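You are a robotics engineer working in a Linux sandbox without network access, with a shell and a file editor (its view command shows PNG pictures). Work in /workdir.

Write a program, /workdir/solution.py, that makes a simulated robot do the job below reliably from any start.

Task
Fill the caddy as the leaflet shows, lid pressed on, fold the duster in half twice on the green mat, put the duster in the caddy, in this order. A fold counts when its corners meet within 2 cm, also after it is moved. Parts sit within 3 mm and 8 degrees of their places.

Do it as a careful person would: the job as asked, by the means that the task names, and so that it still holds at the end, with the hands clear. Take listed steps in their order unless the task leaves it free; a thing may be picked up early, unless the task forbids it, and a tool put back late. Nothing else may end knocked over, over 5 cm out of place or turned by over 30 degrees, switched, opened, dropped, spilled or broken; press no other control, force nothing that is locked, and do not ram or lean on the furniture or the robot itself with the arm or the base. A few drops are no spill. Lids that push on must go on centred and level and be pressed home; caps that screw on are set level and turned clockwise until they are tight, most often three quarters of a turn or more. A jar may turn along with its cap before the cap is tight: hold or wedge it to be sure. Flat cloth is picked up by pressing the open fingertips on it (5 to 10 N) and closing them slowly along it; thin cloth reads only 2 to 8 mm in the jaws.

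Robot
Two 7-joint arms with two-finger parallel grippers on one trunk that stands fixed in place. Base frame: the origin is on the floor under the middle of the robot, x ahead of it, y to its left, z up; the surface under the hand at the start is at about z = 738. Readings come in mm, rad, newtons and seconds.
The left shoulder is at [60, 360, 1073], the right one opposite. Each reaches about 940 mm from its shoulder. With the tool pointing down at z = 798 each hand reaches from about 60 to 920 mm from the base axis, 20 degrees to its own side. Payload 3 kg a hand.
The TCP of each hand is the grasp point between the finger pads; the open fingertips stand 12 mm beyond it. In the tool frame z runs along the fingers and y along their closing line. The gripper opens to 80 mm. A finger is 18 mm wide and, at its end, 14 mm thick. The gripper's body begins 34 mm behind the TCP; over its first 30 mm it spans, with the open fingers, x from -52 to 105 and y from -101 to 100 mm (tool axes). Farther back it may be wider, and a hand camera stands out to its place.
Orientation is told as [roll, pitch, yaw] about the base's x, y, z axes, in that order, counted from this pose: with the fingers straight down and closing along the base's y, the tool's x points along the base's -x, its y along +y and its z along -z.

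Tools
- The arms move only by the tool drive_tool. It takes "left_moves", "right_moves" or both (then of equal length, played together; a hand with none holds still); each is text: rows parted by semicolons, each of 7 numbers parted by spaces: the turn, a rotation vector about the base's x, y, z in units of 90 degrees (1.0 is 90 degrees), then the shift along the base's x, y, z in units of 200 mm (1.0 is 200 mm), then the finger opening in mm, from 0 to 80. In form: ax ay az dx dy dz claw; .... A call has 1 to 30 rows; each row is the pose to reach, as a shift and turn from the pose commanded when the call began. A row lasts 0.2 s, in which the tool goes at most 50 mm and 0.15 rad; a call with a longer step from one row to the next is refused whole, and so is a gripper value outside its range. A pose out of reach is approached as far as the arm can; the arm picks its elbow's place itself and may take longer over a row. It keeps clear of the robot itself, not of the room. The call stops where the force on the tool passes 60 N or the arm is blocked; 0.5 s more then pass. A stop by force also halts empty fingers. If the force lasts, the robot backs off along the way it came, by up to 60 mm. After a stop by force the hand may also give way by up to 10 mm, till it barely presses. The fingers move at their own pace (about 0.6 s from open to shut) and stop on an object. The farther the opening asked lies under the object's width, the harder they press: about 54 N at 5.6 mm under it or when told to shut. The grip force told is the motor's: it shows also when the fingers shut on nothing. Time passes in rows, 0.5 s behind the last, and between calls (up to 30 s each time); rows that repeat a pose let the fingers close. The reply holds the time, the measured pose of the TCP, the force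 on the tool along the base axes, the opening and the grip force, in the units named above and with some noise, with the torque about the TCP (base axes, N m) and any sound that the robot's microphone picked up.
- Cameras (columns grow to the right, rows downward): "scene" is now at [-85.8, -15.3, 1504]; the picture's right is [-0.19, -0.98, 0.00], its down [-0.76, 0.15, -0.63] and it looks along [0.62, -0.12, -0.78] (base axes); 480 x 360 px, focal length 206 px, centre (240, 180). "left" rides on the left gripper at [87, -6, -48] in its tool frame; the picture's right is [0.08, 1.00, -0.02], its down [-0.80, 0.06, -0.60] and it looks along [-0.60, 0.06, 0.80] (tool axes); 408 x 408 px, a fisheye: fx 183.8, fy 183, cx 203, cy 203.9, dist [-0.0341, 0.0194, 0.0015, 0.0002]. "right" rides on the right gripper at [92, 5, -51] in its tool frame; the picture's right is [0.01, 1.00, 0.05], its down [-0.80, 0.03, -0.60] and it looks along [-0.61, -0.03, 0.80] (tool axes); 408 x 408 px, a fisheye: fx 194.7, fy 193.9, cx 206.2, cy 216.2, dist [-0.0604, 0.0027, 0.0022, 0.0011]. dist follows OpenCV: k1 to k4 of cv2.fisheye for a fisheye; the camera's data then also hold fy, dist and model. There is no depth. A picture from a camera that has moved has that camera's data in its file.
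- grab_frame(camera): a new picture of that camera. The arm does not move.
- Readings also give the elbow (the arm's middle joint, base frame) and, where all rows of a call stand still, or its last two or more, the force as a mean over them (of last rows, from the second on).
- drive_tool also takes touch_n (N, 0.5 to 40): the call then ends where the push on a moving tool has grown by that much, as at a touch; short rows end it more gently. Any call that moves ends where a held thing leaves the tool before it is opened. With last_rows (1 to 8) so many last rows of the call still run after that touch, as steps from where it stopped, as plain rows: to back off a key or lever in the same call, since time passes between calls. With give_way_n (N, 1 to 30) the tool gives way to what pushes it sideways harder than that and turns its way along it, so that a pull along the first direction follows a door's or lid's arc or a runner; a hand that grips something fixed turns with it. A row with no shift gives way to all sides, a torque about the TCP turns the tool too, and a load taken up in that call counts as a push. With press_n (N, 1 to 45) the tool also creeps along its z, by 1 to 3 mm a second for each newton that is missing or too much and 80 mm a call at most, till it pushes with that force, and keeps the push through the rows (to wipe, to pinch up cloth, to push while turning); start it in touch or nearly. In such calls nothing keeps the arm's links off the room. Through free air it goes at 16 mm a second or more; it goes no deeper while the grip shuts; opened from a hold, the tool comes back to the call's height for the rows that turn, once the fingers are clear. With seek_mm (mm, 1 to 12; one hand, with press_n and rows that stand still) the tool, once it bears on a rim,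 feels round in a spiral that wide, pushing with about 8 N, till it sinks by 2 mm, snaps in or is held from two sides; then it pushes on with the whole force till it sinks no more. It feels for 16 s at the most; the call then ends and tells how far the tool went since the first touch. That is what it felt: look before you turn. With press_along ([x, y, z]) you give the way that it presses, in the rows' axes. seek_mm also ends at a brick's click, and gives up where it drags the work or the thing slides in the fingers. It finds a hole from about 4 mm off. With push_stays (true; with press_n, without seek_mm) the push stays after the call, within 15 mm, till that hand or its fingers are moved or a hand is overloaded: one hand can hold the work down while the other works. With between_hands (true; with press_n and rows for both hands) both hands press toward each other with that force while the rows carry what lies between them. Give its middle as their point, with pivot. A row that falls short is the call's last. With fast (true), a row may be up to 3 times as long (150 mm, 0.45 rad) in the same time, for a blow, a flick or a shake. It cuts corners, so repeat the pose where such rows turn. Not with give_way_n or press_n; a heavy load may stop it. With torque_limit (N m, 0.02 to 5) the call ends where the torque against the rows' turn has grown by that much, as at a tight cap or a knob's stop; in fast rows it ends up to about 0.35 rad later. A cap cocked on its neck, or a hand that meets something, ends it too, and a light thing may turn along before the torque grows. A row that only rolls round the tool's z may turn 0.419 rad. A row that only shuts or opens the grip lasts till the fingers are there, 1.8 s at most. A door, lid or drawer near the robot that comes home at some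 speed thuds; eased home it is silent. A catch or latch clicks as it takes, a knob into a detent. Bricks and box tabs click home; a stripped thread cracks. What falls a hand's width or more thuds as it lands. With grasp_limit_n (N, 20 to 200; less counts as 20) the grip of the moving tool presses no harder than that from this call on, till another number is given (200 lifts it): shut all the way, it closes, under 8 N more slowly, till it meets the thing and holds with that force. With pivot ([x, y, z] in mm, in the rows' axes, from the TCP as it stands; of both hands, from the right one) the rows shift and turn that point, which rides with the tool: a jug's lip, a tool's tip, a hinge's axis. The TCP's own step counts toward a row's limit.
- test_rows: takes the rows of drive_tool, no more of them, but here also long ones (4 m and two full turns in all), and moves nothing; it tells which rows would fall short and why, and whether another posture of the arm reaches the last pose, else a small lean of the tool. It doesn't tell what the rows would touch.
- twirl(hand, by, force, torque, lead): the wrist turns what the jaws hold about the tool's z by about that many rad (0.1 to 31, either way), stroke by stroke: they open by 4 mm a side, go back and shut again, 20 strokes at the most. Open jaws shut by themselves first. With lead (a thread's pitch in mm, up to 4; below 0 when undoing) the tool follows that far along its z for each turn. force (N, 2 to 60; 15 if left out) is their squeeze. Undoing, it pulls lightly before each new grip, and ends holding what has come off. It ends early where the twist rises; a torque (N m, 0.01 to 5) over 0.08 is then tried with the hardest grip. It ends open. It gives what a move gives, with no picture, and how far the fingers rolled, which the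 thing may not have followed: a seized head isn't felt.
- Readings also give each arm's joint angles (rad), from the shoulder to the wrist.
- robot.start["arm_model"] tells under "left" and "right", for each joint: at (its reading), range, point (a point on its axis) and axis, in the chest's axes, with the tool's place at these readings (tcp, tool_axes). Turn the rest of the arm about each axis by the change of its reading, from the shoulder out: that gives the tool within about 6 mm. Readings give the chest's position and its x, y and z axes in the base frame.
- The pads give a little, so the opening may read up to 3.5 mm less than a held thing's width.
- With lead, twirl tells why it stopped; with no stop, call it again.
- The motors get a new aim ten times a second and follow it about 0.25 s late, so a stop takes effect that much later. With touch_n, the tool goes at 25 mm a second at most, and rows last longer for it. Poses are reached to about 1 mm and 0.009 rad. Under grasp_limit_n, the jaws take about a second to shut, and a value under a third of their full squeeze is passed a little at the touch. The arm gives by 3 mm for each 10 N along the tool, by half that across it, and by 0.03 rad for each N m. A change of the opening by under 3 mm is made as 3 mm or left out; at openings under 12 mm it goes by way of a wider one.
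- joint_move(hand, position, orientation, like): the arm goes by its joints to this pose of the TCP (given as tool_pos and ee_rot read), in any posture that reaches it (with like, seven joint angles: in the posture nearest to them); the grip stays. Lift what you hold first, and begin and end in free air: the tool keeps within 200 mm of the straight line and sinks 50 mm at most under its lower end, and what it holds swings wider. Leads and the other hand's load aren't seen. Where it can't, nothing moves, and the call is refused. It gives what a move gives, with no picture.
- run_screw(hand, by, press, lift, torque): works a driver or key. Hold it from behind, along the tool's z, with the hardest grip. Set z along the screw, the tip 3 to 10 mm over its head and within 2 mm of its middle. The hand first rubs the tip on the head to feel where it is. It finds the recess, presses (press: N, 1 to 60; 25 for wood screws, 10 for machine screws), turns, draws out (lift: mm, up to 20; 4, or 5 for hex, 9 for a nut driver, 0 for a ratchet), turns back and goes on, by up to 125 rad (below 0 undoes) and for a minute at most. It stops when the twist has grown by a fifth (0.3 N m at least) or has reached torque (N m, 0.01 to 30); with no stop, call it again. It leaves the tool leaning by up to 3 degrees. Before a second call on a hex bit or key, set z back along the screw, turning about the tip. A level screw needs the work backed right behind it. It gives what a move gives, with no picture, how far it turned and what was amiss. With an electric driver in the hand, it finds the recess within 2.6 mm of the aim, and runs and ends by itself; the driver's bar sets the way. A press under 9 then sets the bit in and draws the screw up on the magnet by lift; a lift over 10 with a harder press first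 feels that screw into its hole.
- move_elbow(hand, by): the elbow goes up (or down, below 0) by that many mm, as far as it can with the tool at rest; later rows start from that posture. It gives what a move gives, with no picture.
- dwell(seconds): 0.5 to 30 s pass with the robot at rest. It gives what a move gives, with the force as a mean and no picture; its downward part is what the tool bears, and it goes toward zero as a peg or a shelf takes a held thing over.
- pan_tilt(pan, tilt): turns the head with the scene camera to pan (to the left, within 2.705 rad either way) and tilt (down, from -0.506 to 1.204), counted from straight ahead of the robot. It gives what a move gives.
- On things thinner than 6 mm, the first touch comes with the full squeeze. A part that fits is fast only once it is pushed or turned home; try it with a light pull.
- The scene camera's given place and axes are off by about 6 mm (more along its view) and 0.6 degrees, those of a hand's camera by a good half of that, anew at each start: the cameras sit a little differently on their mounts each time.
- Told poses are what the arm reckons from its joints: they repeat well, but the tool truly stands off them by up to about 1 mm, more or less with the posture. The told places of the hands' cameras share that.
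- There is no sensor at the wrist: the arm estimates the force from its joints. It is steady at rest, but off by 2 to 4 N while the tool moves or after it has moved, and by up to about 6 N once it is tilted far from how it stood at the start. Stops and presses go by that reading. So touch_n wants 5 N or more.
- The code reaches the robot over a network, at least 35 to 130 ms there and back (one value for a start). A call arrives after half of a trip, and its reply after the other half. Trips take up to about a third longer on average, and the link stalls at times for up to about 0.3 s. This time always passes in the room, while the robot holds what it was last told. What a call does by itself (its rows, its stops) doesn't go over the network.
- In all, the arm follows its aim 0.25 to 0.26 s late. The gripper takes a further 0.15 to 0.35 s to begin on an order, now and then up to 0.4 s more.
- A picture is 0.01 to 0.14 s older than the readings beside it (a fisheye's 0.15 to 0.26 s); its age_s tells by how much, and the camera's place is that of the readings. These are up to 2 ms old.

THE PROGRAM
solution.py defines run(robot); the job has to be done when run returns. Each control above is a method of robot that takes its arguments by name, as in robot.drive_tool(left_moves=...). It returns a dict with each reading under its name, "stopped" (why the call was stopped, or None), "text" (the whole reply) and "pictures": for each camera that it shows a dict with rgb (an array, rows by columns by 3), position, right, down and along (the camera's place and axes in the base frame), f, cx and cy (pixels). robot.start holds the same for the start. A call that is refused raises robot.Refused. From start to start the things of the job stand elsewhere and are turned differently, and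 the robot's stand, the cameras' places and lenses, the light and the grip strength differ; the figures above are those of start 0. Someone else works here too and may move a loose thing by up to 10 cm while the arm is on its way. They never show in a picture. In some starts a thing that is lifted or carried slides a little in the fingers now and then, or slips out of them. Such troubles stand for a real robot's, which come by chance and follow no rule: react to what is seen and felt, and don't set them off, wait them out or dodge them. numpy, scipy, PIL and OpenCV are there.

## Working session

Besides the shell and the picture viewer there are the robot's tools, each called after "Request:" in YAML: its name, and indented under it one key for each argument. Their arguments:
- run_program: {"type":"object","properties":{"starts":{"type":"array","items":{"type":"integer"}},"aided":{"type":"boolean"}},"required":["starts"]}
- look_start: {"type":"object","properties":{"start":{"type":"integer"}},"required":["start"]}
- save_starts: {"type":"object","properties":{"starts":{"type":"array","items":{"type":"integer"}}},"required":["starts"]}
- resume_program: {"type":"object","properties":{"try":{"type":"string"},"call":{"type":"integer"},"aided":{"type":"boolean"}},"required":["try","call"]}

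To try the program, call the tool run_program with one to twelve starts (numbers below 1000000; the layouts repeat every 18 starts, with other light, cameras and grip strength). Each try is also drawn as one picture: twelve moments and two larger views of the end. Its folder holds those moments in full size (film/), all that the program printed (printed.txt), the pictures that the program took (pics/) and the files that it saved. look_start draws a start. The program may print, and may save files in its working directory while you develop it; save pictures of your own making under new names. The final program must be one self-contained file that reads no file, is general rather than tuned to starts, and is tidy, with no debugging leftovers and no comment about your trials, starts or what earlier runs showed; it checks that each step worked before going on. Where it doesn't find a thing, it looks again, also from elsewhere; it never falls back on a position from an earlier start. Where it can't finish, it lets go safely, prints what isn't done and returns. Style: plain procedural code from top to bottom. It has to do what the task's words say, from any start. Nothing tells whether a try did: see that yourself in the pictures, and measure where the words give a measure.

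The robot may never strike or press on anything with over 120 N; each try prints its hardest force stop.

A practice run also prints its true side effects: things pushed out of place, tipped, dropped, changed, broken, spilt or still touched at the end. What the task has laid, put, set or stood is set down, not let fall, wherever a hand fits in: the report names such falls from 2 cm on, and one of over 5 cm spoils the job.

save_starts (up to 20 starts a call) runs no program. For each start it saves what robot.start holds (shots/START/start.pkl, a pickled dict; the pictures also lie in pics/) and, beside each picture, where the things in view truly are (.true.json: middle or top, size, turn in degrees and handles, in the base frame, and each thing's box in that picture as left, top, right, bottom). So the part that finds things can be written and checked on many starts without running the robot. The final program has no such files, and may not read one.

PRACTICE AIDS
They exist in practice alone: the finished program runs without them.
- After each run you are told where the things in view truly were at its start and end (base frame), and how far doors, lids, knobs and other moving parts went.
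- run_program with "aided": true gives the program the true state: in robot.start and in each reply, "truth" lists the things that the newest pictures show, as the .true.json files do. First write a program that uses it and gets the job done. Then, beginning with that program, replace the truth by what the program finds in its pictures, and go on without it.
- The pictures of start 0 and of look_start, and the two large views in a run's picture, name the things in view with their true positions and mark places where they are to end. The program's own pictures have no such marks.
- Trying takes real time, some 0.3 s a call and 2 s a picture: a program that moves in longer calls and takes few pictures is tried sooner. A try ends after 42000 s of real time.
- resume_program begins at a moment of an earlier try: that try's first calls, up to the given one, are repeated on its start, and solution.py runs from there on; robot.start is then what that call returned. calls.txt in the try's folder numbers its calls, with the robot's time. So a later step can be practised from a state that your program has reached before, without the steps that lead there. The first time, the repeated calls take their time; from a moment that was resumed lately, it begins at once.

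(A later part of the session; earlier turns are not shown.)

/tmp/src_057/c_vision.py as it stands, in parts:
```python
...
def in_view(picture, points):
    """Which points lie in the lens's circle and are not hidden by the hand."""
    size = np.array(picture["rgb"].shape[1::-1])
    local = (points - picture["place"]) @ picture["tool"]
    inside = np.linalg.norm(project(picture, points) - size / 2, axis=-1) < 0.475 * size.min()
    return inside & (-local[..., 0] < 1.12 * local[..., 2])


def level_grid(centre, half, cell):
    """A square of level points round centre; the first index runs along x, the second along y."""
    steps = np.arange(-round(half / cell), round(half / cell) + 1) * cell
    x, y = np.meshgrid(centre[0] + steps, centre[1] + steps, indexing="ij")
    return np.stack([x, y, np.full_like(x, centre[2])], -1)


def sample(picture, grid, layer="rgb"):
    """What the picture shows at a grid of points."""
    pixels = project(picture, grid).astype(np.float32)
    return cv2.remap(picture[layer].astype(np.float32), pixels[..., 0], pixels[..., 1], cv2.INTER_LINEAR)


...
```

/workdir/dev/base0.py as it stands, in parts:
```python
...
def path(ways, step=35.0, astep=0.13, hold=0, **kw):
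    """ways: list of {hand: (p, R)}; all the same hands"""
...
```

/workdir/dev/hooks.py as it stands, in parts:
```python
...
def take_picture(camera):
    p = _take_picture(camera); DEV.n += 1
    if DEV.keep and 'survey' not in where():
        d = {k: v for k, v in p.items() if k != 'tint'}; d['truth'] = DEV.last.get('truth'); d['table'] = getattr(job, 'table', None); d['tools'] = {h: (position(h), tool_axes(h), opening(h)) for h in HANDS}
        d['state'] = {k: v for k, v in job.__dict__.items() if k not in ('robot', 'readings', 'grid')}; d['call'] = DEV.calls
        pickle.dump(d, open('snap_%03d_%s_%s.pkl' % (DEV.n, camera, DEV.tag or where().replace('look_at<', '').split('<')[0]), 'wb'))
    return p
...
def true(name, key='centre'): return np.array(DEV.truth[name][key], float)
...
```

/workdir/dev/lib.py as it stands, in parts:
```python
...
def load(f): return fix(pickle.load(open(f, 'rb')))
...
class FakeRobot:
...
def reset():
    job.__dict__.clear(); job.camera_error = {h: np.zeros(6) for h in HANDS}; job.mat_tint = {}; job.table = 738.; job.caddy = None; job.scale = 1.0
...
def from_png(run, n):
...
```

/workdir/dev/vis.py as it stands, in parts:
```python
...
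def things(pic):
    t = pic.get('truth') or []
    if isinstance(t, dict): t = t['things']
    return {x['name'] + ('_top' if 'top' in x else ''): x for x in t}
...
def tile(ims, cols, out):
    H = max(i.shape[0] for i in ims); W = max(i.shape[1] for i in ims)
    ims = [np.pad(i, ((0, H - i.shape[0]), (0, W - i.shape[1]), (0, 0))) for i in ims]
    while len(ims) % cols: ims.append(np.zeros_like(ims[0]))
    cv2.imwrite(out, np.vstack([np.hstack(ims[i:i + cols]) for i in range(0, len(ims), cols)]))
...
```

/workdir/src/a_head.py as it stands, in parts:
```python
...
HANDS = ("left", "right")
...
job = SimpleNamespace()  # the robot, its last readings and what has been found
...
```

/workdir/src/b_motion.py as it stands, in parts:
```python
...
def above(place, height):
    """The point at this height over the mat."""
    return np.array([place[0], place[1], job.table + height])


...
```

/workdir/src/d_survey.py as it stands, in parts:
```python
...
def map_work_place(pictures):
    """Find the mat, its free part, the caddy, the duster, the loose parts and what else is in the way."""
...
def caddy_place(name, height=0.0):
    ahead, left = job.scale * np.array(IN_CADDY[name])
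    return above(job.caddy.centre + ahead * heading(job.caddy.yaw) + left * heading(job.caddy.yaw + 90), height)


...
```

```bash
cd /workdir && ls runs/062_start25 | grep -v snap | head; for r in runs/0[2-6][0-9]_start*; do grep -H -E "STOP" $r/log.txt 2>/dev/null | grep -i -E "left the|leaves|slip|held" | head -3 | cut -c6-170; done | head -50
```

```text
calls.txt
film
film.png
log.txt
pics
printed.txt
solution.py
037_start1/log.txt:[146 198] STOP work_fingers<fit_in<close_tin stopped in row 3 (right hand): it sank and bears again, or is held from two sides; the commanded pose
037_start16/log.txt:[103 128] STOP work_fingers<fit_in<close_tin stopped in row 3 (right hand): it sank and bears again, or is held from two sides; the commanded pos
037_start3/log.txt:[64 83] STOP travel<travel_to_best<set_down stopped in row 5 (left hand): the held thing left the tool; the commanded pose is now the measured one
037_start3/log.txt:[134 192] STOP work_fingers<fit_in<close_tin stopped in row 3 (right hand): it sank and bears again, or is held from two sides; the commanded pose
037_start5/log.txt:[64 83] STOP travel<travel_to_best<set_down stopped in row 4 (left hand): the held thing left the tool; the commanded pose is now the measured one
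037_start5/log.txt:[97 130] STOP travel<travel_to_best<look_at stopped in row 6 (right hand): the held thing left the tool; the commanded pose is now the measured on
037_start6/log.txt:[95 125] STOP travel<travel_to_best<look_at stopped in row 7 (right hand): the held thing left the tool; the commanded pose is now the measured on
037_start6/log.txt:[147 191] STOP travel<travel_to_best<set_down stopped in row 5 (left hand): the held thing left the tool; the commanded pose is now the measured o
037_start6/log.txt:[169 224] STOP travel<travel_to_best<set_down stopped in row 24 (left hand): the held thing left the tool; the commanded pose is now the measured 
039_start0/log.txt:[156 208] STOP work_fingers<fit_in<close_tin stopped in row 3 (right hand): it sank and bears again, or is held from two sides; the commanded pose
039_start10/log.txt:[132 194] STOP work_fingers<fit_in<close_tin stopped in row 3 (right hand): it sank and bears again, or is held from two sides; the commanded pos
039_start13/log.txt:[119 162] STOP work_fingers<fit_in<close_tin stopped in row 3 (right hand): it sank and bears again, or is held from two sides; the commanded pos
039_start15/log.txt:[132 176] STOP work_fingers<fit_in<close_tin stopped in row 3 (right hand): it sank and bears again, or is held from two sides; the commanded pos
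039_start17/log.txt:[78 99] STOP travel<travel_to_best<look_at stopped in row 9 (right hand): the held thing left the tool; the commanded pose is now the measured on
039_start17/log.txt:[181 238] STOP work_fingers<fit_in<close_tin stopped in row 3 (right hand): it sank and bears again, or is held from two sides; the commanded pos
039_start2/log.txt:[120 163] STOP work_fingers<fit_in<close_tin stopped in row 3 (right hand): it sank and bears again, or is held from two sides; the commanded pose
039_start4/log.txt:[113 152] STOP work_fingers<fit_in<close_tin stopped in row 3 (right hand): it sank and bears again, or is held from two sides; the commanded pose
039_start9/log.txt:[151 200] STOP work_fingers<fit_in<close_tin stopped in row 3 (right hand): it sank and bears again, or is held from two sides; the commanded pose
057_start16/log.txt:[66 81] STOP arrive<travel<travel_to_best stopped in row 18 (right hand): the held thing left the tool; the commanded pose is now the measured on
057_start5/log.txt:[78 109] STOP arrive<travel<travel_to_best stopped in row 5 (right hand): the held thing left the tool; the commanded pose is now the measured one
057_start6/log.txt:[65 83] STOP arrive<travel<travel_to_best stopped in row 5 (left hand): the held thing left the tool; the commanded pose is now the measured one
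062_start19/log.txt:[161 205] STOP work_fingers<fit_in<set_lid stopped in row 3 (right hand): it sank and bears again, or is held from two sides; the commanded pose 
062_start20/log.txt:[122 167] STOP work_fingers<fit_in<set_lid stopped in row 3 (right hand): it sank and bears again, or is held from two sides; the commanded pose 
062_start23/log.txt:[116 161] STOP arrive<travel<travel_to_best stopped in row 8 (left hand): the held thing left the tool; the commanded pose is now the measured on
062_start23/log.txt:[151 212] STOP work_fingers<fit_in<set_lid stopped in row 3 (right hand): it sank and bears again, or is held from two sides; the commanded pose 
062_start25/log.txt:[65 82] STOP arrive<travel<travel_to_best stopped in row 17 (right hand): the held thing left the tool; the commanded pose is now the measured on
062_start26/log.txt:[65 84] STOP arrive<travel<travel_to_best stopped in row 4 (left hand): the held thing left the tool; the commanded pose is now the measured one
062_start26/log.txt:[90 115] STOP arrive<travel<travel_to_best stopped in row 19 (left hand): the held thing left the tool; the commanded pose is now the measured on
062_start27/log.txt:[190 281] STOP work_fingers<fit_in<stand_brush stopped in row 3 (right hand): it sank and bears again, or is held from two sides; the commanded p
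062_start29/log.txt:[128 169] STOP work_fingers<fit_in<set_lid stopped in row 3 (right hand): it sank and bears again, or is held from two sides; the commanded pose 
062_start30/log.txt:[160 241] STOP work_fingers<fit_in<set_lid stopped in row 3 (right hand): it sank and bears again, or is held from two sides; the commanded pose 
062_start31/log.txt:[65 80] STOP arrive<travel<travel_to_best stopped in row 12 (right hand): the held thing left the tool; the commanded pose is now the measured on
062_start31/log.txt:[127 157] STOP arrive<travel<travel_to_best stopped in row 26 (left hand): the held thing left the tool; the commanded pose is now the measured o
062_start31/log.txt:[156 197] STOP arrive<travel<travel_to_best stopped in row 12 (right hand): the held thing left the tool; the commanded pose is now the measured 
```

```bash
cd /workdir && cat dev/pics.py; head -c 1500 runs/062_start25/log.txt; ls runs/062_start25/pics | grep png | sed -n '20,45p' | tr '\n' ' '; echo; head -c 1200 runs/057_start16/log.txt;  ls runs/057_start16/pics | grep png | sed -n '20,45p' | tr '\n' ' '; sed -n '60,90p' runs/062_start25/calls.txt | cut -c1-90
```

```text
import sys,glob,cv2
sys.path.insert(0,'/workdir/dev'); import vis
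ims=[]
for a in sys.argv[3:]:
    r,ns=a.split(':')
    for n in ns.split(','):
        for f in glob.glob(f'/workdir/runs/{r}/pics/{int(n):03d}_*.png'):
            im=cv2.resize(cv2.imread(f)[::-1,::-1],None,fx=float(sys.argv[2]),fy=float(sys.argv[2]),interpolation=cv2.INTER_AREA); cv2.putText(im,r[9:]+':'+n,(3,15),0,0.5,(0,0,255),1); ims.append(im)
vis.tile(ims,int(sys.argv[1]),'/tmp/a.png')
[38 52] calib 12 [0.4,1.4,-2.1] [-0.,-0.2,0.1] 0.58
[65 82] STOP arrive<travel<travel_to_best stopped in row 17 (right hand): the held thing left the tool; the commanded pose is now the measured one
[65 86] SETBACK seat_tin stopped in row 17 (right hand): the held thing left the tool; the commanded pose is now th
[85 108] SETBACK seat_tin a place is out of the right hand's reach
[112 135] SETBACK seat_tin the tin was not found
[141 168] SETBACK seat_tin the tin was not found
[157 187] SETBACK seat_tin a place is out of the right hand's reach
[173 204] SETBACK seat_tin a place is out of the right hand's reach
[200 232] SETBACK seat_tin the tin was not found
[204 237] CRASH lose_tin, stand_brush): persist(step, 7)
                                                    ~~~~~~~^^^^^^^^^
  File "solution.py", line 1232, in persist
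    return step()
  File "solution.py", line 762, in seat_tin
    foot = pick_round("tin", job.guesses["tin"])
  File "solution.py", line 737, in pick_round
    raise Setback(f"the {name} was not found")
<run_path>.Setback: the tin was not found

056_left.png 057_right.png 060_left.png 061_right.png 063_left.png 064_right.png 070_right.png 086_left.png 087_right.png 090_left.png 091_right.png 093_left.png 094_right.png 100_right.png 110_left.png 111_right.png 113_left.png 114_right.png 116_left.png 117_right.png 123_right.png 128_right.png 132_right.png 143_left.png 144_right.png 146_left.png 
[27 33] SHORT in_reach<travel_to_best<calibrate_camera right hand would fall short: row 25 (row 25: the arm would meet the robot's body; short by 4.0 mm and 0.07 rad; another posture of the arm reaches the
[39 51] calib 10 [-4.1,-0.9,-1.3] [-0.1,-0.2,0.2] 1.86
[66 81] STOP arrive<travel<travel_to_best stopped in row 18 (right hand): the held thing left the tool; the commanded pose is now the measured one
[66 85] SETBACK seat_tin stopped in row 18 (right hand): the held thing left the tool; the commanded pose is now th
[94 121] SETBACK seat_tin the tin was not found
[122 158] SETBACK seat_tin the tin was not found
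[150 195] SETBACK seat_tin the tin was not found
[178 233] SETBACK seat_tin the tin was not found
[206 270] SETBACK seat_tin the tin was not found
[234 308] SETBACK seat_tin the tin was not found
[238 313] CRASH lose_tin, stand_brush): persist(step, 7)
                                                    ~~~~~~~^^^^^^^^^
  File "solution.py", line 1281, in persist
    return step()
  File "solution.py", line 751, in seat_tin
    foot = pick_round("tin", job.guesses["tin"])
  File "solution.py", line 726, in pick_round
    raise Setback(f"the {name} was not found")
<run_path056_left.png 057_right.png 060_left.png 061_right.png 063_left.png 064_right.png 070_right.png 086_left.png 087_right.png 090_left.png 091_right.png 093_left.png 094_right.png 100_right.png 106_right.png 110_right.png 119_left.png 120_right.png 122_left.png 123_right.png 125_left.png 126_right.png 132_right.png 138_right.png 142_right.png 150_left.png 60 76.2 s test_rows
61 78.0 s drive_tool
62 79.8 s drive_tool
63 81.9 s drive_tool
64 82.0 s test_rows
65 85.9 s drive_tool
66 86.9 s drive_tool
67 87.7 s drive_tool
68 89.1 s drive_tool
69 90.5 s drive_tool
70 91.3 s drive_tool
71 94.6 s drive_tool
72 94.7 s grab_frame
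73 94.8 s grab_frame
74 97.0 s drive_tool
75 97.0 s grab_frame
76 97.1 s grab_frame
77 99.1 s drive_tool
78 99.2 s grab_frame
79 99.3 s grab_frame
80 101.1 s drive_tool
81 104.2 s drive_tool
82 104.3 s test_rows
83 107.2 s drive_tool
84 107.2 s grab_frame
85 108.3 s drive_tool
86 109.3 s drive_tool
87 110.1 s drive_tool
88 111.1 s drive_tool
89 112.5 s drive_tool
90 113.3 s drive_tool
```

```bash
cd /workdir && python dev/pics.py 3 1.2 062_start25:100,123,091 057_start16:100,106,091 && python - <<'E'
import pickle
L=pickle.load(open('/workdir/dev/layouts.pkl','rb'))
for k in L: print(k, L[k]['wax tin']['size'], L[k]['wax tin']['tilt'], L[k]['tin lid']['tilt'], end=' | ')
import glob
for r in ('062_start25','057_start16'):
  for f in sorted(glob.glob(f'/workdir/runs/{r}/snap*.pkl'))[-1:]:
    p=pickle.load(open(f,'rb')); print(f, [t for t in (p['truth'] if isinstance(p['truth'],list) else p['truth']['things']) if 'wax tin' in t['name']])
E
```

```text
0 [53.0, 53.0, 39.0] 0 0 | 1 [52.0, 52.0, 39.0] 0 0 | 2 [52.0, 52.0, 39.0] 0 0 | 3 [58.0, 58.0, 43.0] 0 0 | 4 [57.0, 57.0, 42.0] 0 0 | 5 [56.0, 56.0, 42.0] 0 0 | 6 [54.0, 54.0, 40.0] 0 0 | 7 [53.0, 53.0, 39.0] 0 0 | 8 [54.0, 54.0, 40.0] 0 0 | 9 [51.0, 51.0, 38.0] 0 0 | 10 [57.0, 57.0, 42.0] 0 0 | 11 [52.0, 52.0, 39.0] 0 0 | 12 [53.0, 53.0, 39.0] 0 0 | 13 [52.0, 52.0, 39.0] 0 0 | 14 [51.0, 51.0, 38.0] 0 0 | 15 [54.0, 54.0, 40.0] 0 0 | 16 [57.0, 57.0, 42.0] 0 0 | 17 [51.0, 51.0, 38.0] 0 0 | 
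```

View /tmp/a.png

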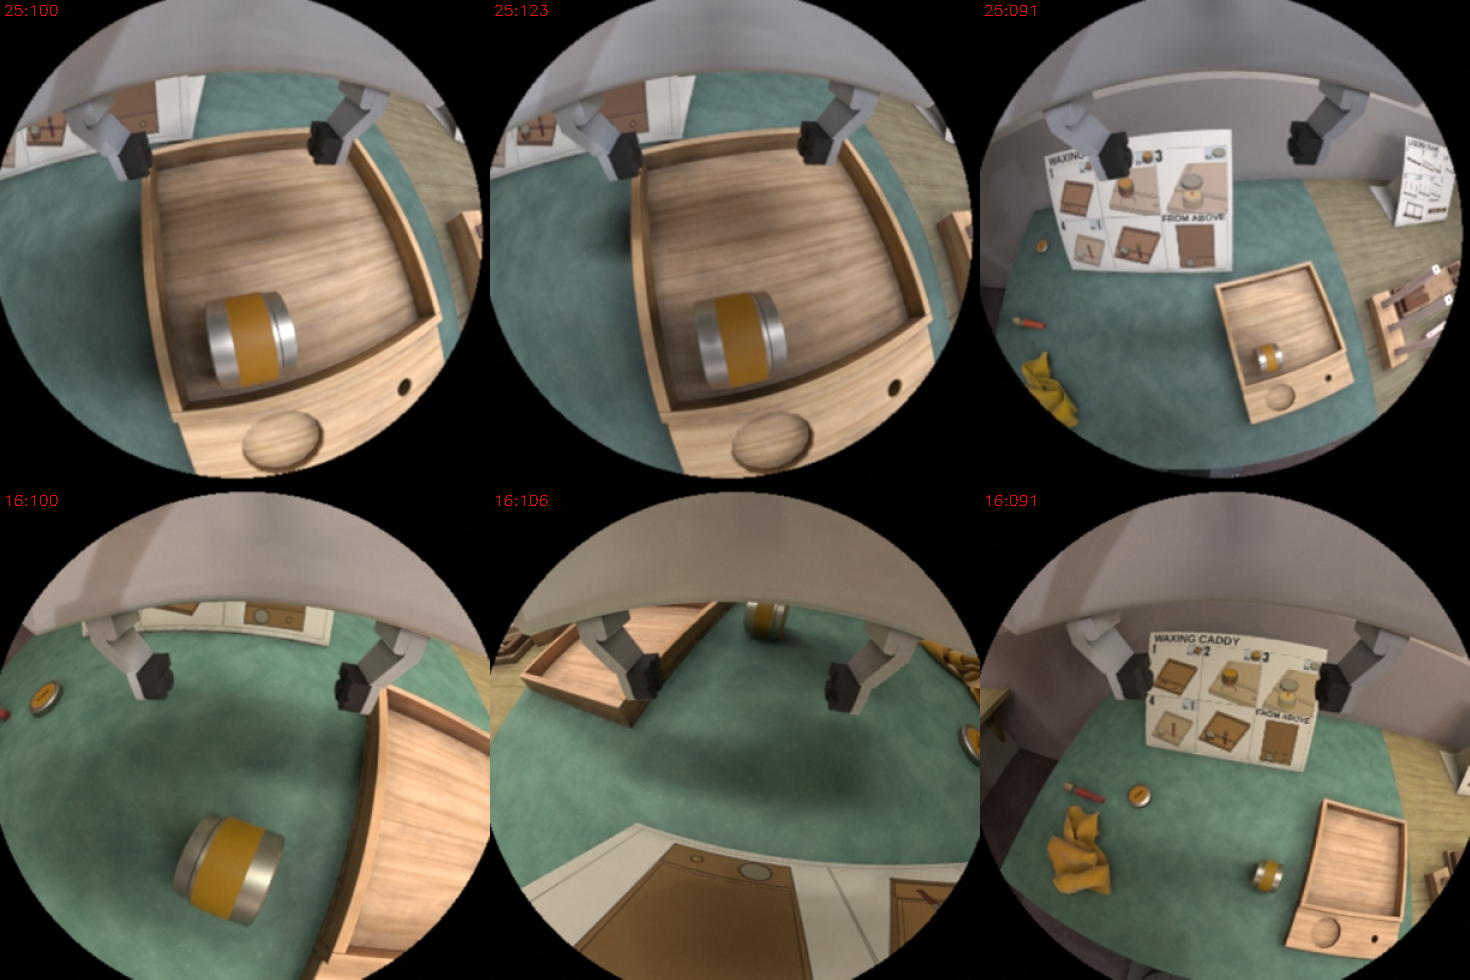

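```bash
cd /workdir && grep -E "brush|touched|sought|pressed|SETBACK" runs/062_start23/log.txt | cut -c1-200 | head -30; echo; for r in runs/062_start*; do grep -A3 "\] brush" $r/log.txt | grep -E "touched|pressed" | cut -c1-70 | tr '\n' ' '; echo; done
```

```text
[84 122] touched [0.1,-0.8,0.5] [-1.1,0.,1.8]
[85 124] pressed [0.5,-0.6,0.4] [-0.7,0.4,1.2] 53.40
[116 163] SETBACK close_tin stopped in row 8 (left hand): the held thing left the tool; the commanded pose is now the 
[150 212] touched [-0.1,0.5,7.2] [-1.3,0.4,0.8]
[151 218] sought [0.9,-1.3,1.3]
[152 221] pressed [2.,-1.4,1.] [0.2,-1.1,1.8] 56.30
[202 304] brush ([818.0, -419.0, 837.0], 2, [774.0, 901.0]) [817.8,-420.2,755.9] [1.5,-0.6,0.] 4.17 [-0.9,1.1,0.9,1.7,-0.2,0.3,-1.]
[207 309] touched [0.8,0.9,21.8] [-1.,-1.6,2.8]
[208 326] sought [5.3,3.9,19.8]
[209 328] pressed [5.4,3.6,19.6] [0.1,-1.8,2.6] 19.60
[209 328] SETBACK stand_brush the brush did not enter its hole
[248 388] brush ([832.0, -408.0, 835.0], 3, [771.0, 899.0]) [830.2,-410.5,755.9] [1.1,0.1,-0.] 13.47 [-0.9,1.1,0.9,1.6,-0.1,0.4,-1.3]
[253 393] touched [0.1,0.1,24.] [-1.,-2.3,2.]
[254 410] sought [2.8,5.,22.6]
[255 412] pressed [3.5,4.6,22.4] [-1.4,-1.3,3.4] 19.40
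[255 412] SETBACK stand_brush the brush did not enter its hole
[306 497] brush ([836.0, -403.0, 839.0], 0, [776.0, 903.0]) [836.1,-402.9,755.9] [1.5,0.6,-0.] 14.16 [-0.7,1.,0.7,1.5,0.3,0.4,-1.4]
[311 504] touched [-0.2,-0.4,0.4] [-0.2,-1.6,4.2]
[312 505] pressed [-0.,-0.3,0.4] [-0.6,-1.9,3.1] 19.20
[521 947] SETBACK fold_duster it found no way there; nothing moved
[526 952] SETBACK fold_duster it found no way there; nothing moved
[531 956] SETBACK fold_duster it found no way there; nothing moved

[217 295] touched [0.7,0.1,0.] [-0.4,-1.9,2.] [218 297] pressed [0.3,0.2,0.1] [-1.3,-2.1,2.2] 18.00 
[179 260] touched [0.6,0.5,-0.5] [-1.2,2.4,1.2] [180 261] pressed [0.4,0.1,-0.5] [-0.5,1.7,1.8] 17.70 
[178 258] touched [0.9,0.5,0.1] [0.4,-0.2,-1.5] [179 260] pressed [0.4,0.7,0.1] [0.2,-0.3,-1.7] 20.20 
[207 309] touched [0.8,0.9,21.8] [-1.,-1.6,2.8] [209 328] pressed [5.4,3.6,19.6] [0.1,-1.8,2.6] 19.60 [253 393] touched [0.1,0.1,24.] [-1.,-2.3,2.] [255 412] pressed [3.5,4.6,22.4] [-1.4,-1.3,3.4] 19.40 [311 504] touched [-0.2,-0.4,0.4] [-0.2,-1.6,4.2] [312 505] pressed [-0.,-0.3,0.4] [-0.6,-1.9,3.1] 19.20 
[191 292] touched [-0.,0.3,-0.4] [-1.8,-0.9,-0.2] [192 294] pressed [-0.3,0.3,-0.4] [-2.1,-1.4,0.6] 18.20 

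[228 336] touched [-0.3,0.5,0.4] [1.4,0.5,-0.2] [229 338] pressed [-0.3,0.6,0.4] [1.3,0.4,0.] 18.10 
[189 281] touched [-0.1,0.5,17.5] [1.2,1.,2.] 

[219 304] touched [-0.1,-0.1,-0.6] [-0.5,-0.1,-1.1] [220 306] pressed [0.3,-0.1,-0.7] [-0.9,0.3,-0.6] 17.60 
[217 336] touched [0.2,-0.,-1.6] [-1.8,0.5,0.3] [218 337] pressed [-0.1,0.1,-1.6] [0.,1.3,0.1] 17.80 
[249 339] touched [0.2,0.6,-1.7] [0.4,-2.5,-2.3] [250 341] pressed [-0.1,0.8,-1.9] [0.4,-3.1,-1.1] 18.00 
```

```bash
cd /workdir && cat > /tmp/t.py <<'E'
exec(open('/workdir/dev/lib.py').read())
for r in sorted(glob.glob('/workdir/runs/062_start*'))+sorted(glob.glob('/workdir/runs/057_start*')):
    fs=sorted(glob.glob(r+'/snap*filled.pkl'))
    if not fs: continue
    run=r.split('/')[-1]
    ns=sorted(int(os.path.basename(f)[:3]) for f in glob.glob(r+'/pics/*.png') if not os.path.basename(f).startswith('000'))[:6]
    pics=[from_png(run,n) for n in ns]
    job.stowed=[]
    map_work_place(pics)
    d=job.things['duster']
    out=[]
    for k in (0,1):
        g=level_grid(caddy_place('tray',5),70,3); W=np.concatenate([sample(p,g,'tint')[in_view(p,g)] for p in pics[k::2]])
        g=level_grid(above(d.mean(0),15),25,2); D=np.concatenate([sample(p,g,'tint')[in_view(p,g)] for p in pics[k::2]])
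        out.append(f"wood {np.median(W,0)} p2 {np.percentile(W[:,1],2):.2f} dust {np.median(D,0)}")
    print(run, len(d), d.mean(0)[:2].round(), *out)
E
python /tmp/t.py
```

```text
062_start19 564 [429. 119.] wood [ 0.28 -0.13] p2 -0.32 dust [ 0.36 -0.9 ] wood [ 0.34 -0.1 ] p2 -0.13 dust [ 0.36 -0.65]
062_start20 499 [451. 231.] wood [ 0.28 -0.13] p2 -0.21 dust [ 0.42 -1.14] wood [ 0.36 -0.13] p2 -0.16 dust [ 0.48 -0.92]
062_start21 575 [595. 119.] wood [ 0.42 -0.  ] p2 -0.21 dust [ 0.49 -0.42] wood [ 0.41 -0.05] p2 -0.07 dust [ 0.46 -0.48]
062_start23 557 [464. 110.] wood [ 0.41 -0.07] p2 -0.31 dust [ 0.48 -0.47] wood [ 0.37 -0.08] p2 -0.11 dust [ 0.43 -0.49]
062_start24 757 [588. 109.] wood [0.32 0.08] p2 0.06 dust [ 0.43 -0.4 ] wood [0.41 0.06] p2 0.03 dust [ 0.47 -0.69]
062_start26 531 [473. 262.] wood [0.43 0.11] p2 0.09 dust [ 0.48 -0.58] wood [0.47 0.06] p2 0.03 dust [ 0.47 -0.53]
062_start27 610 [572. 332.] wood [0.29 0.05] p2 0.04 dust [ 0.47 -0.85] wood [0.38 0.07] p2 0.06 dust [ 0.5  -0.73]
numpy/_core/fromnumeric.py:3860: RuntimeWarning: Mean of empty slice.
  return _methods._mean(a, axis=axis, dtype=dtype,
numpy/_core/_methods.py:136: RuntimeWarning: invalid value encountered in divide
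  ret = um.true_divide(
Traceback (most recent call last):
  File "/tmp/t.py", line 15, in <module>
    out.append(f"wood {np.median(W,0)} p2 {np.percentile(W[:,1],2):.2f} dust {np.median(D,0)}")
                                           ~~~~~~~~~~~~~^^^^^^^^^^
IndexError: index -1 is out of bounds for axis 0 with size 0
```

Request:
save_starts:
  starts: [100,101,102,103,104,105,106,107,108,109,110,111,112,113,114,115,116,117,118,119]

```text
shots/100: start.pkl, pics/000_scene.true.json, pics/000_right.true.json, pics/000_left.true.json
shots/101: start.pkl, pics/000_scene.true.json, pics/000_right.true.json, pics/000_left.true.json
shots/102: start.pkl, pics/000_scene.true.json, pics/000_right.true.json, pics/000_left.true.json
shots/103: start.pkl, pics/000_scene.true.json, pics/000_right.true.json, pics/000_left.true.json
shots/104: start.pkl, pics/000_scene.true.json, pics/000_right.true.json, pics/000_left.true.json
shots/105: start.pkl, pics/000_scene.true.json, pics/000_right.true.json, pics/000_left.true.json
shots/106: start.pkl, pics/000_scene.true.json, pics/000_right.true.json, pics/000_left.true.json
shots/107: start.pkl, pics/000_scene.true.json, pics/000_right.true.json, pics/000_left.true.json
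shots/108: start.pkl, pics/000_scene.true.json, pics/000_right.true.json, pics/000_left.true.json
shots/109: start.pkl, pics/000_scene.true.json, pics/000_right.true.json, pics/000_left.true.json
shots/110: start.pkl, pics/000_scene.true.json, pics/000_right.true.json, pics/000_left.true.json
shots/111: start.pkl, pics/000_scene.true.json, pics/000_right.true.json, pics/000_left.true.json
shots/112: start.pkl, pics/000_scene.true.json, pics/000_right.true.json, pics/000_left.true.json
shots/113: start.pkl, pics/000_scene.true.json, pics/000_right.true.json, pics/000_left.true.json
shots/114: start.pkl, pics/000_scene.true.json, pics/000_right.true.json, pics/000_left.true.json
shots/115: start.pkl, pics/000_scene.true.json, pics/000_right.true.json, pics/000_left.true.json
shots/116: start.pkl, pics/000_scene.true.json, pics/000_right.true.json, pics/000_left.true.json
shots/117: start.pkl, pics/000_scene.true.json, pics/000_right.true.json, pics/000_left.true.json
shots/118: start.pkl, pics/000_scene.true.json, pics/000_right.true.json, pics/000_left.true.json
shots/119: start.pkl, pics/000_scene.true.json, pics/000_right.true.json, pics/000_left.true.json
```

Request:
save_starts:
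  starts: [120,121,122,123,124,125,126,127,128,129,130,131,132,133,134,135,136,137,138,139]

```text
shots/120: start.pkl, pics/000_scene.true.json, pics/000_right.true.json, pics/000_left.true.json
shots/121: start.pkl, pics/000_scene.true.json, pics/000_right.true.json, pics/000_left.true.json
shots/122: start.pkl, pics/000_scene.true.json, pics/000_right.true.json, pics/000_left.true.json
shots/123: start.pkl, pics/000_scene.true.json, pics/000_right.true.json, pics/000_left.true.json
shots/124: start.pkl, pics/000_scene.true.json, pics/000_right.true.json, pics/000_left.true.json
shots/125: start.pkl, pics/000_scene.true.json, pics/000_right.true.json, pics/000_left.true.json
shots/126: start.pkl, pics/000_scene.true.json, pics/000_right.true.json, pics/000_left.true.json
shots/127: start.pkl, pics/000_scene.true.json, pics/000_right.true.json, pics/000_left.true.json
shots/128: start.pkl, pics/000_scene.true.json, pics/000_right.true.json, pics/000_left.true.json
shots/129: start.pkl, pics/000_scene.true.json, pics/000_right.true.json, pics/000_left.true.json
shots/130: start.pkl, pics/000_scene.true.json, pics/000_right.true.json, pics/000_left.true.json
shots/131: start.pkl, pics/000_scene.true.json, pics/000_right.true.json, pics/000_left.true.json
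shots/132: start.pkl, pics/000_scene.true.json, pics/000_right.true.json, pics/000_left.true.json
shots/133: start.pkl, pics/000_scene.true.json, pics/000_right.true.json, pics/000_left.true.json
shots/134: start.pkl, pics/000_scene.true.json, pics/000_right.true.json, pics/000_left.true.json
shots/135: start.pkl, pics/000_scene.true.json, pics/000_right.true.json, pics/000_left.true.json
shots/136: start.pkl, pics/000_scene.true.json, pics/000_right.true.json, pics/000_left.true.json
shots/137: start.pkl, pics/000_scene.true.json, pics/000_right.true.json, pics/000_left.true.json
shots/138: start.pkl, pics/000_scene.true.json, pics/000_right.true.json, pics/000_left.true.json
shots/139: start.pkl, pics/000_scene.true.json, pics/000_right.true.json, pics/000_left.true.json
```

Request:
save_starts:
  starts: [140,141,142,143,144,145,146,147,148,149,150,151,152,153,154,155,156,157,158,159]

```text
shots/140: start.pkl, pics/000_scene.true.json, pics/000_right.true.json, pics/000_left.true.json
shots/141: start.pkl, pics/000_scene.true.json, pics/000_right.true.json, pics/000_left.true.json
shots/142: start.pkl, pics/000_scene.true.json, pics/000_right.true.json, pics/000_left.true.json
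shots/143: start.pkl, pics/000_scene.true.json, pics/000_right.true.json, pics/000_left.true.json
shots/144: start.pkl, pics/000_scene.true.json, pics/000_right.true.json, pics/000_left.true.json
shots/145: start.pkl, pics/000_scene.true.json, pics/000_right.true.json, pics/000_left.true.json
shots/146: start.pkl, pics/000_scene.true.json, pics/000_right.true.json, pics/000_left.true.json
shots/147: start.pkl, pics/000_scene.true.json, pics/000_right.true.json, pics/000_left.true.json
shots/148: start.pkl, pics/000_scene.true.json, pics/000_right.true.json, pics/000_left.true.json
shots/149: start.pkl, pics/000_scene.true.json, pics/000_right.true.json, pics/000_left.true.json
shots/150: start.pkl, pics/000_scene.true.json, pics/000_right.true.json, pics/000_left.true.json
shots/151: start.pkl, pics/000_scene.true.json, pics/000_right.true.json, pics/000_left.true.json
shots/152: start.pkl, pics/000_scene.true.json, pics/000_right.true.json, pics/000_left.true.json
shots/153: start.pkl, pics/000_scene.true.json, pics/000_right.true.json, pics/000_left.true.json
shots/154: start.pkl, pics/000_scene.true.json, pics/000_right.true.json, pics/000_left.true.json
shots/155: start.pkl, pics/000_scene.true.json, pics/000_right.true.json, pics/000_left.true.json
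shots/156: start.pkl, pics/000_scene.true.json, pics/000_right.true.json, pics/000_left.true.json
shots/157: start.pkl, pics/000_scene.true.json, pics/000_right.true.json, pics/000_left.true.json
shots/158: start.pkl, pics/000_scene.true.json, pics/000_right.true.json, pics/000_left.true.json
shots/159: start.pkl, pics/000_scene.true.json, pics/000_right.true.json, pics/000_left.true.json
```

```bash
cd /workdir && cat > dev/colours.py <<'E'
exec(open('/workdir/dev/lib.py').read())
import warnings; warnings.simplefilter('ignore')
rows=[]
for s in range(100,160):
    st=pickle.load(open(f'/workdir/shots/{s}/start.pkl','rb')); T={}
    for c in ('scene','left','right'):
        tr=json.load(open(f'/workdir/shots/{s}/pics/000_{c}.true.json')); tr=tr['things'] if isinstance(tr,dict) else tr
        for t in tr: T[t['name']+('_top' if 'top' in t else '')]=t
    reset(); job.table=T['green mat_top']['top'][2]; job.readings=dict(st); job.robot=FakeRobot()
    for h in HANDS:
        job.robot.p=st['pictures'][h]; p=take_picture(h); r=[s,h=='right']
        def med(pts):
            ok=in_view(p,pts); 
            return np.median(sample(p,pts,'tint')[ok],0) if ok.mean()>0.9 else [np.nan]*2
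        for n,half in (('wax tin',12),('tin lid',12),('duster',25),('caddy',45),('wax brush',2)):
            t=T.get(n)
            if not t: r+=[np.nan]*2; continue
            c=np.array(t['centre'],float)
            if n in('wax tin','tin lid'): c[2]=t['foot_top_z'][1]-2
            if n=='caddy': c[2]=job.table+5; c[0]+=30
            r+=list(med(level_grid(c,half,1)))
        rows.append(r+list(job.mat_tint[h]))
R=np.array(rows,float); np.save('/tmp/col.npy',R)
for i,n in enumerate(('tin','lid','duster','wood','brush','mat')):
    a=R[:,2+2*i:4+2*i]; print(n,(~np.isnan(a[:,0])).sum(), 't0',np.nanpercentile(a[:,0],[0,5,25,50,75,95,100]),'t1',np.nanpercentile(a[:,1],[0,5,25,50,75,95,100]))
print(R[np.argsort(np.nan_to_num(R[:,9],nan=9))[:8]]); print(R[np.argsort(-np.nan_to_num(R[:,7],nan=-9))[:14]])
E
python dev/colours.py
```

```text
tin 74 t0 [0.3  0.33 0.4  0.44 0.49 0.52 0.68] t1 [-1.15 -0.81 -0.63 -0.51 -0.4  -0.31 -0.26]
lid 80 t0 [0.31 0.36 0.43 0.49 0.53 0.58 0.68] t1 [-1.05 -0.93 -0.68 -0.54 -0.45 -0.26 -0.18]
duster 98 t0 [0.06 0.31 0.38 0.43 0.48 0.53 0.57] t1 [-1.2  -0.94 -0.64 -0.55 -0.45 -0.29 -0.09]
wood 66 t0 [0.25 0.31 0.35 0.38 0.42 0.46 0.49] t1 [-0.16 -0.12 -0.05 -0.02  0.02  0.1   0.11]
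brush 110 t0 [0.34 0.67 0.79 0.88 0.96 1.06 1.31] t1 [-0.33 -0.27 -0.11 -0.    0.1   0.21  0.32]
mat 120 t0 [-0.33 -0.3  -0.23 -0.19 -0.15 -0.04  0.09] t1 [-0.39 -0.28 -0.2  -0.16 -0.12 -0.04  0.04]
[[133.     1.     0.44  -0.69   0.46  -0.51    nan    nan   0.36  -0.16   0.84  -0.32  -0.25  -0.22]
 [148.     1.      nan    nan   0.51  -0.47   0.38  -0.5    0.34  -0.14   0.97   0.1   -0.16  -0.14]
 [104.     1.      nan    nan    nan    nan   0.43  -0.29   0.36  -0.13   0.99   0.07  -0.12  -0.02]
 [133.     0.     0.39  -0.57    nan    nan   0.36  -0.57   0.3   -0.12   0.72  -0.23  -0.18  -0.16]
 [142.     1.     0.52  -1.15   0.68  -0.92   0.53  -0.94   0.47  -0.12   1.11  -0.29  -0.25  -0.23]
 [151.     1.      nan    nan    nan    nan    nan    nan   0.35  -0.11    nan    nan  -0.19  -0.09]
 [107.     1.     0.47  -0.49   0.54  -0.45   0.43  -0.51   0.37  -0.11   0.94   0.17  -0.08  -0.17]
 [118.     1.     0.48  -0.79   0.52  -0.97   0.41  -0.43   0.35  -0.1    0.93   0.16  -0.19  -0.16]]
[[105.     0.     0.47  -0.35   0.49  -0.48   0.42  -0.09    nan    nan   0.88   0.3   -0.25  -0.32]
 [112.     1.     0.42  -0.36   0.54  -0.5    0.41  -0.18   0.36  -0.09   0.92  -0.28  -0.23  -0.23]
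 [145.     1.     0.42  -0.38   0.55  -0.33   0.5   -0.21   0.41   0.03   0.95   0.1   -0.25  -0.22]
 [149.     0.     0.46  -0.31   0.53  -0.6    0.43  -0.22    nan    nan   0.86  -0.11  -0.24  -0.17]
 [145.     0.     0.36  -0.36   0.49  -0.22   0.46  -0.29    nan    nan   0.8    0.09  -0.21  -0.18]
 [104.     1.      nan    nan    nan    nan   0.43  -0.29   0.36  -0.13   0.99   0.07  -0.12  -0.02]
 [104.     0.      nan    nan    nan    nan   0.17  -0.31    nan    nan    nan    nan   0.09  -0.11]
 [149.     1.     0.5   -0.45   0.53  -0.58   0.45  -0.32   0.39   0.03   0.97  -0.28  -0.21  -0.19]
 [112.     0.     0.4   -0.37   0.58  -0.66   0.44  -0.33    nan    nan   0.96  -0.3   -0.1   -0.22]
 [140.     1.      nan    nan   0.53  -0.52   0.53  -0.35   0.44   0.05   0.89   0.21  -0.27  -0.29]
 [102.     1.      nan    nan   0.42  -0.48   0.44  -0.36   0.36   0.05   0.97  -0.02  -0.23  -0.15]
 [115.     0.     0.49  -0.26    nan    nan   0.52  -0.37    nan    nan   0.96   0.32  -0.33  -0.17]
 [113.     0.     0.44  -0.26   0.49  -0.62   0.37  -0.37    nan    nan   0.76  -0.12  -0.23  -0.13]
 [141.     0.      nan    nan    nan    nan   0.06  -0.37    nan    nan   0.34  -0.01   0.08  -0.03]]
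```

```bash
cd /workdir && python - <<'E'
import sys,cv2
sys.path.insert(0,'dev'); import vis
ims=[cv2.imread(f'shots/{s}/pics/000_{h}.png')[::-1,::-1].copy() for s,h in ((105,'left'),(112,'right'),(145,'right'),(149,'left'),(104,'left'),(141,'left'),(133,'right'),(145,'left'))]
vis.tile(ims,4,'/tmp/a.png')
E
```

```text
(no output)
```

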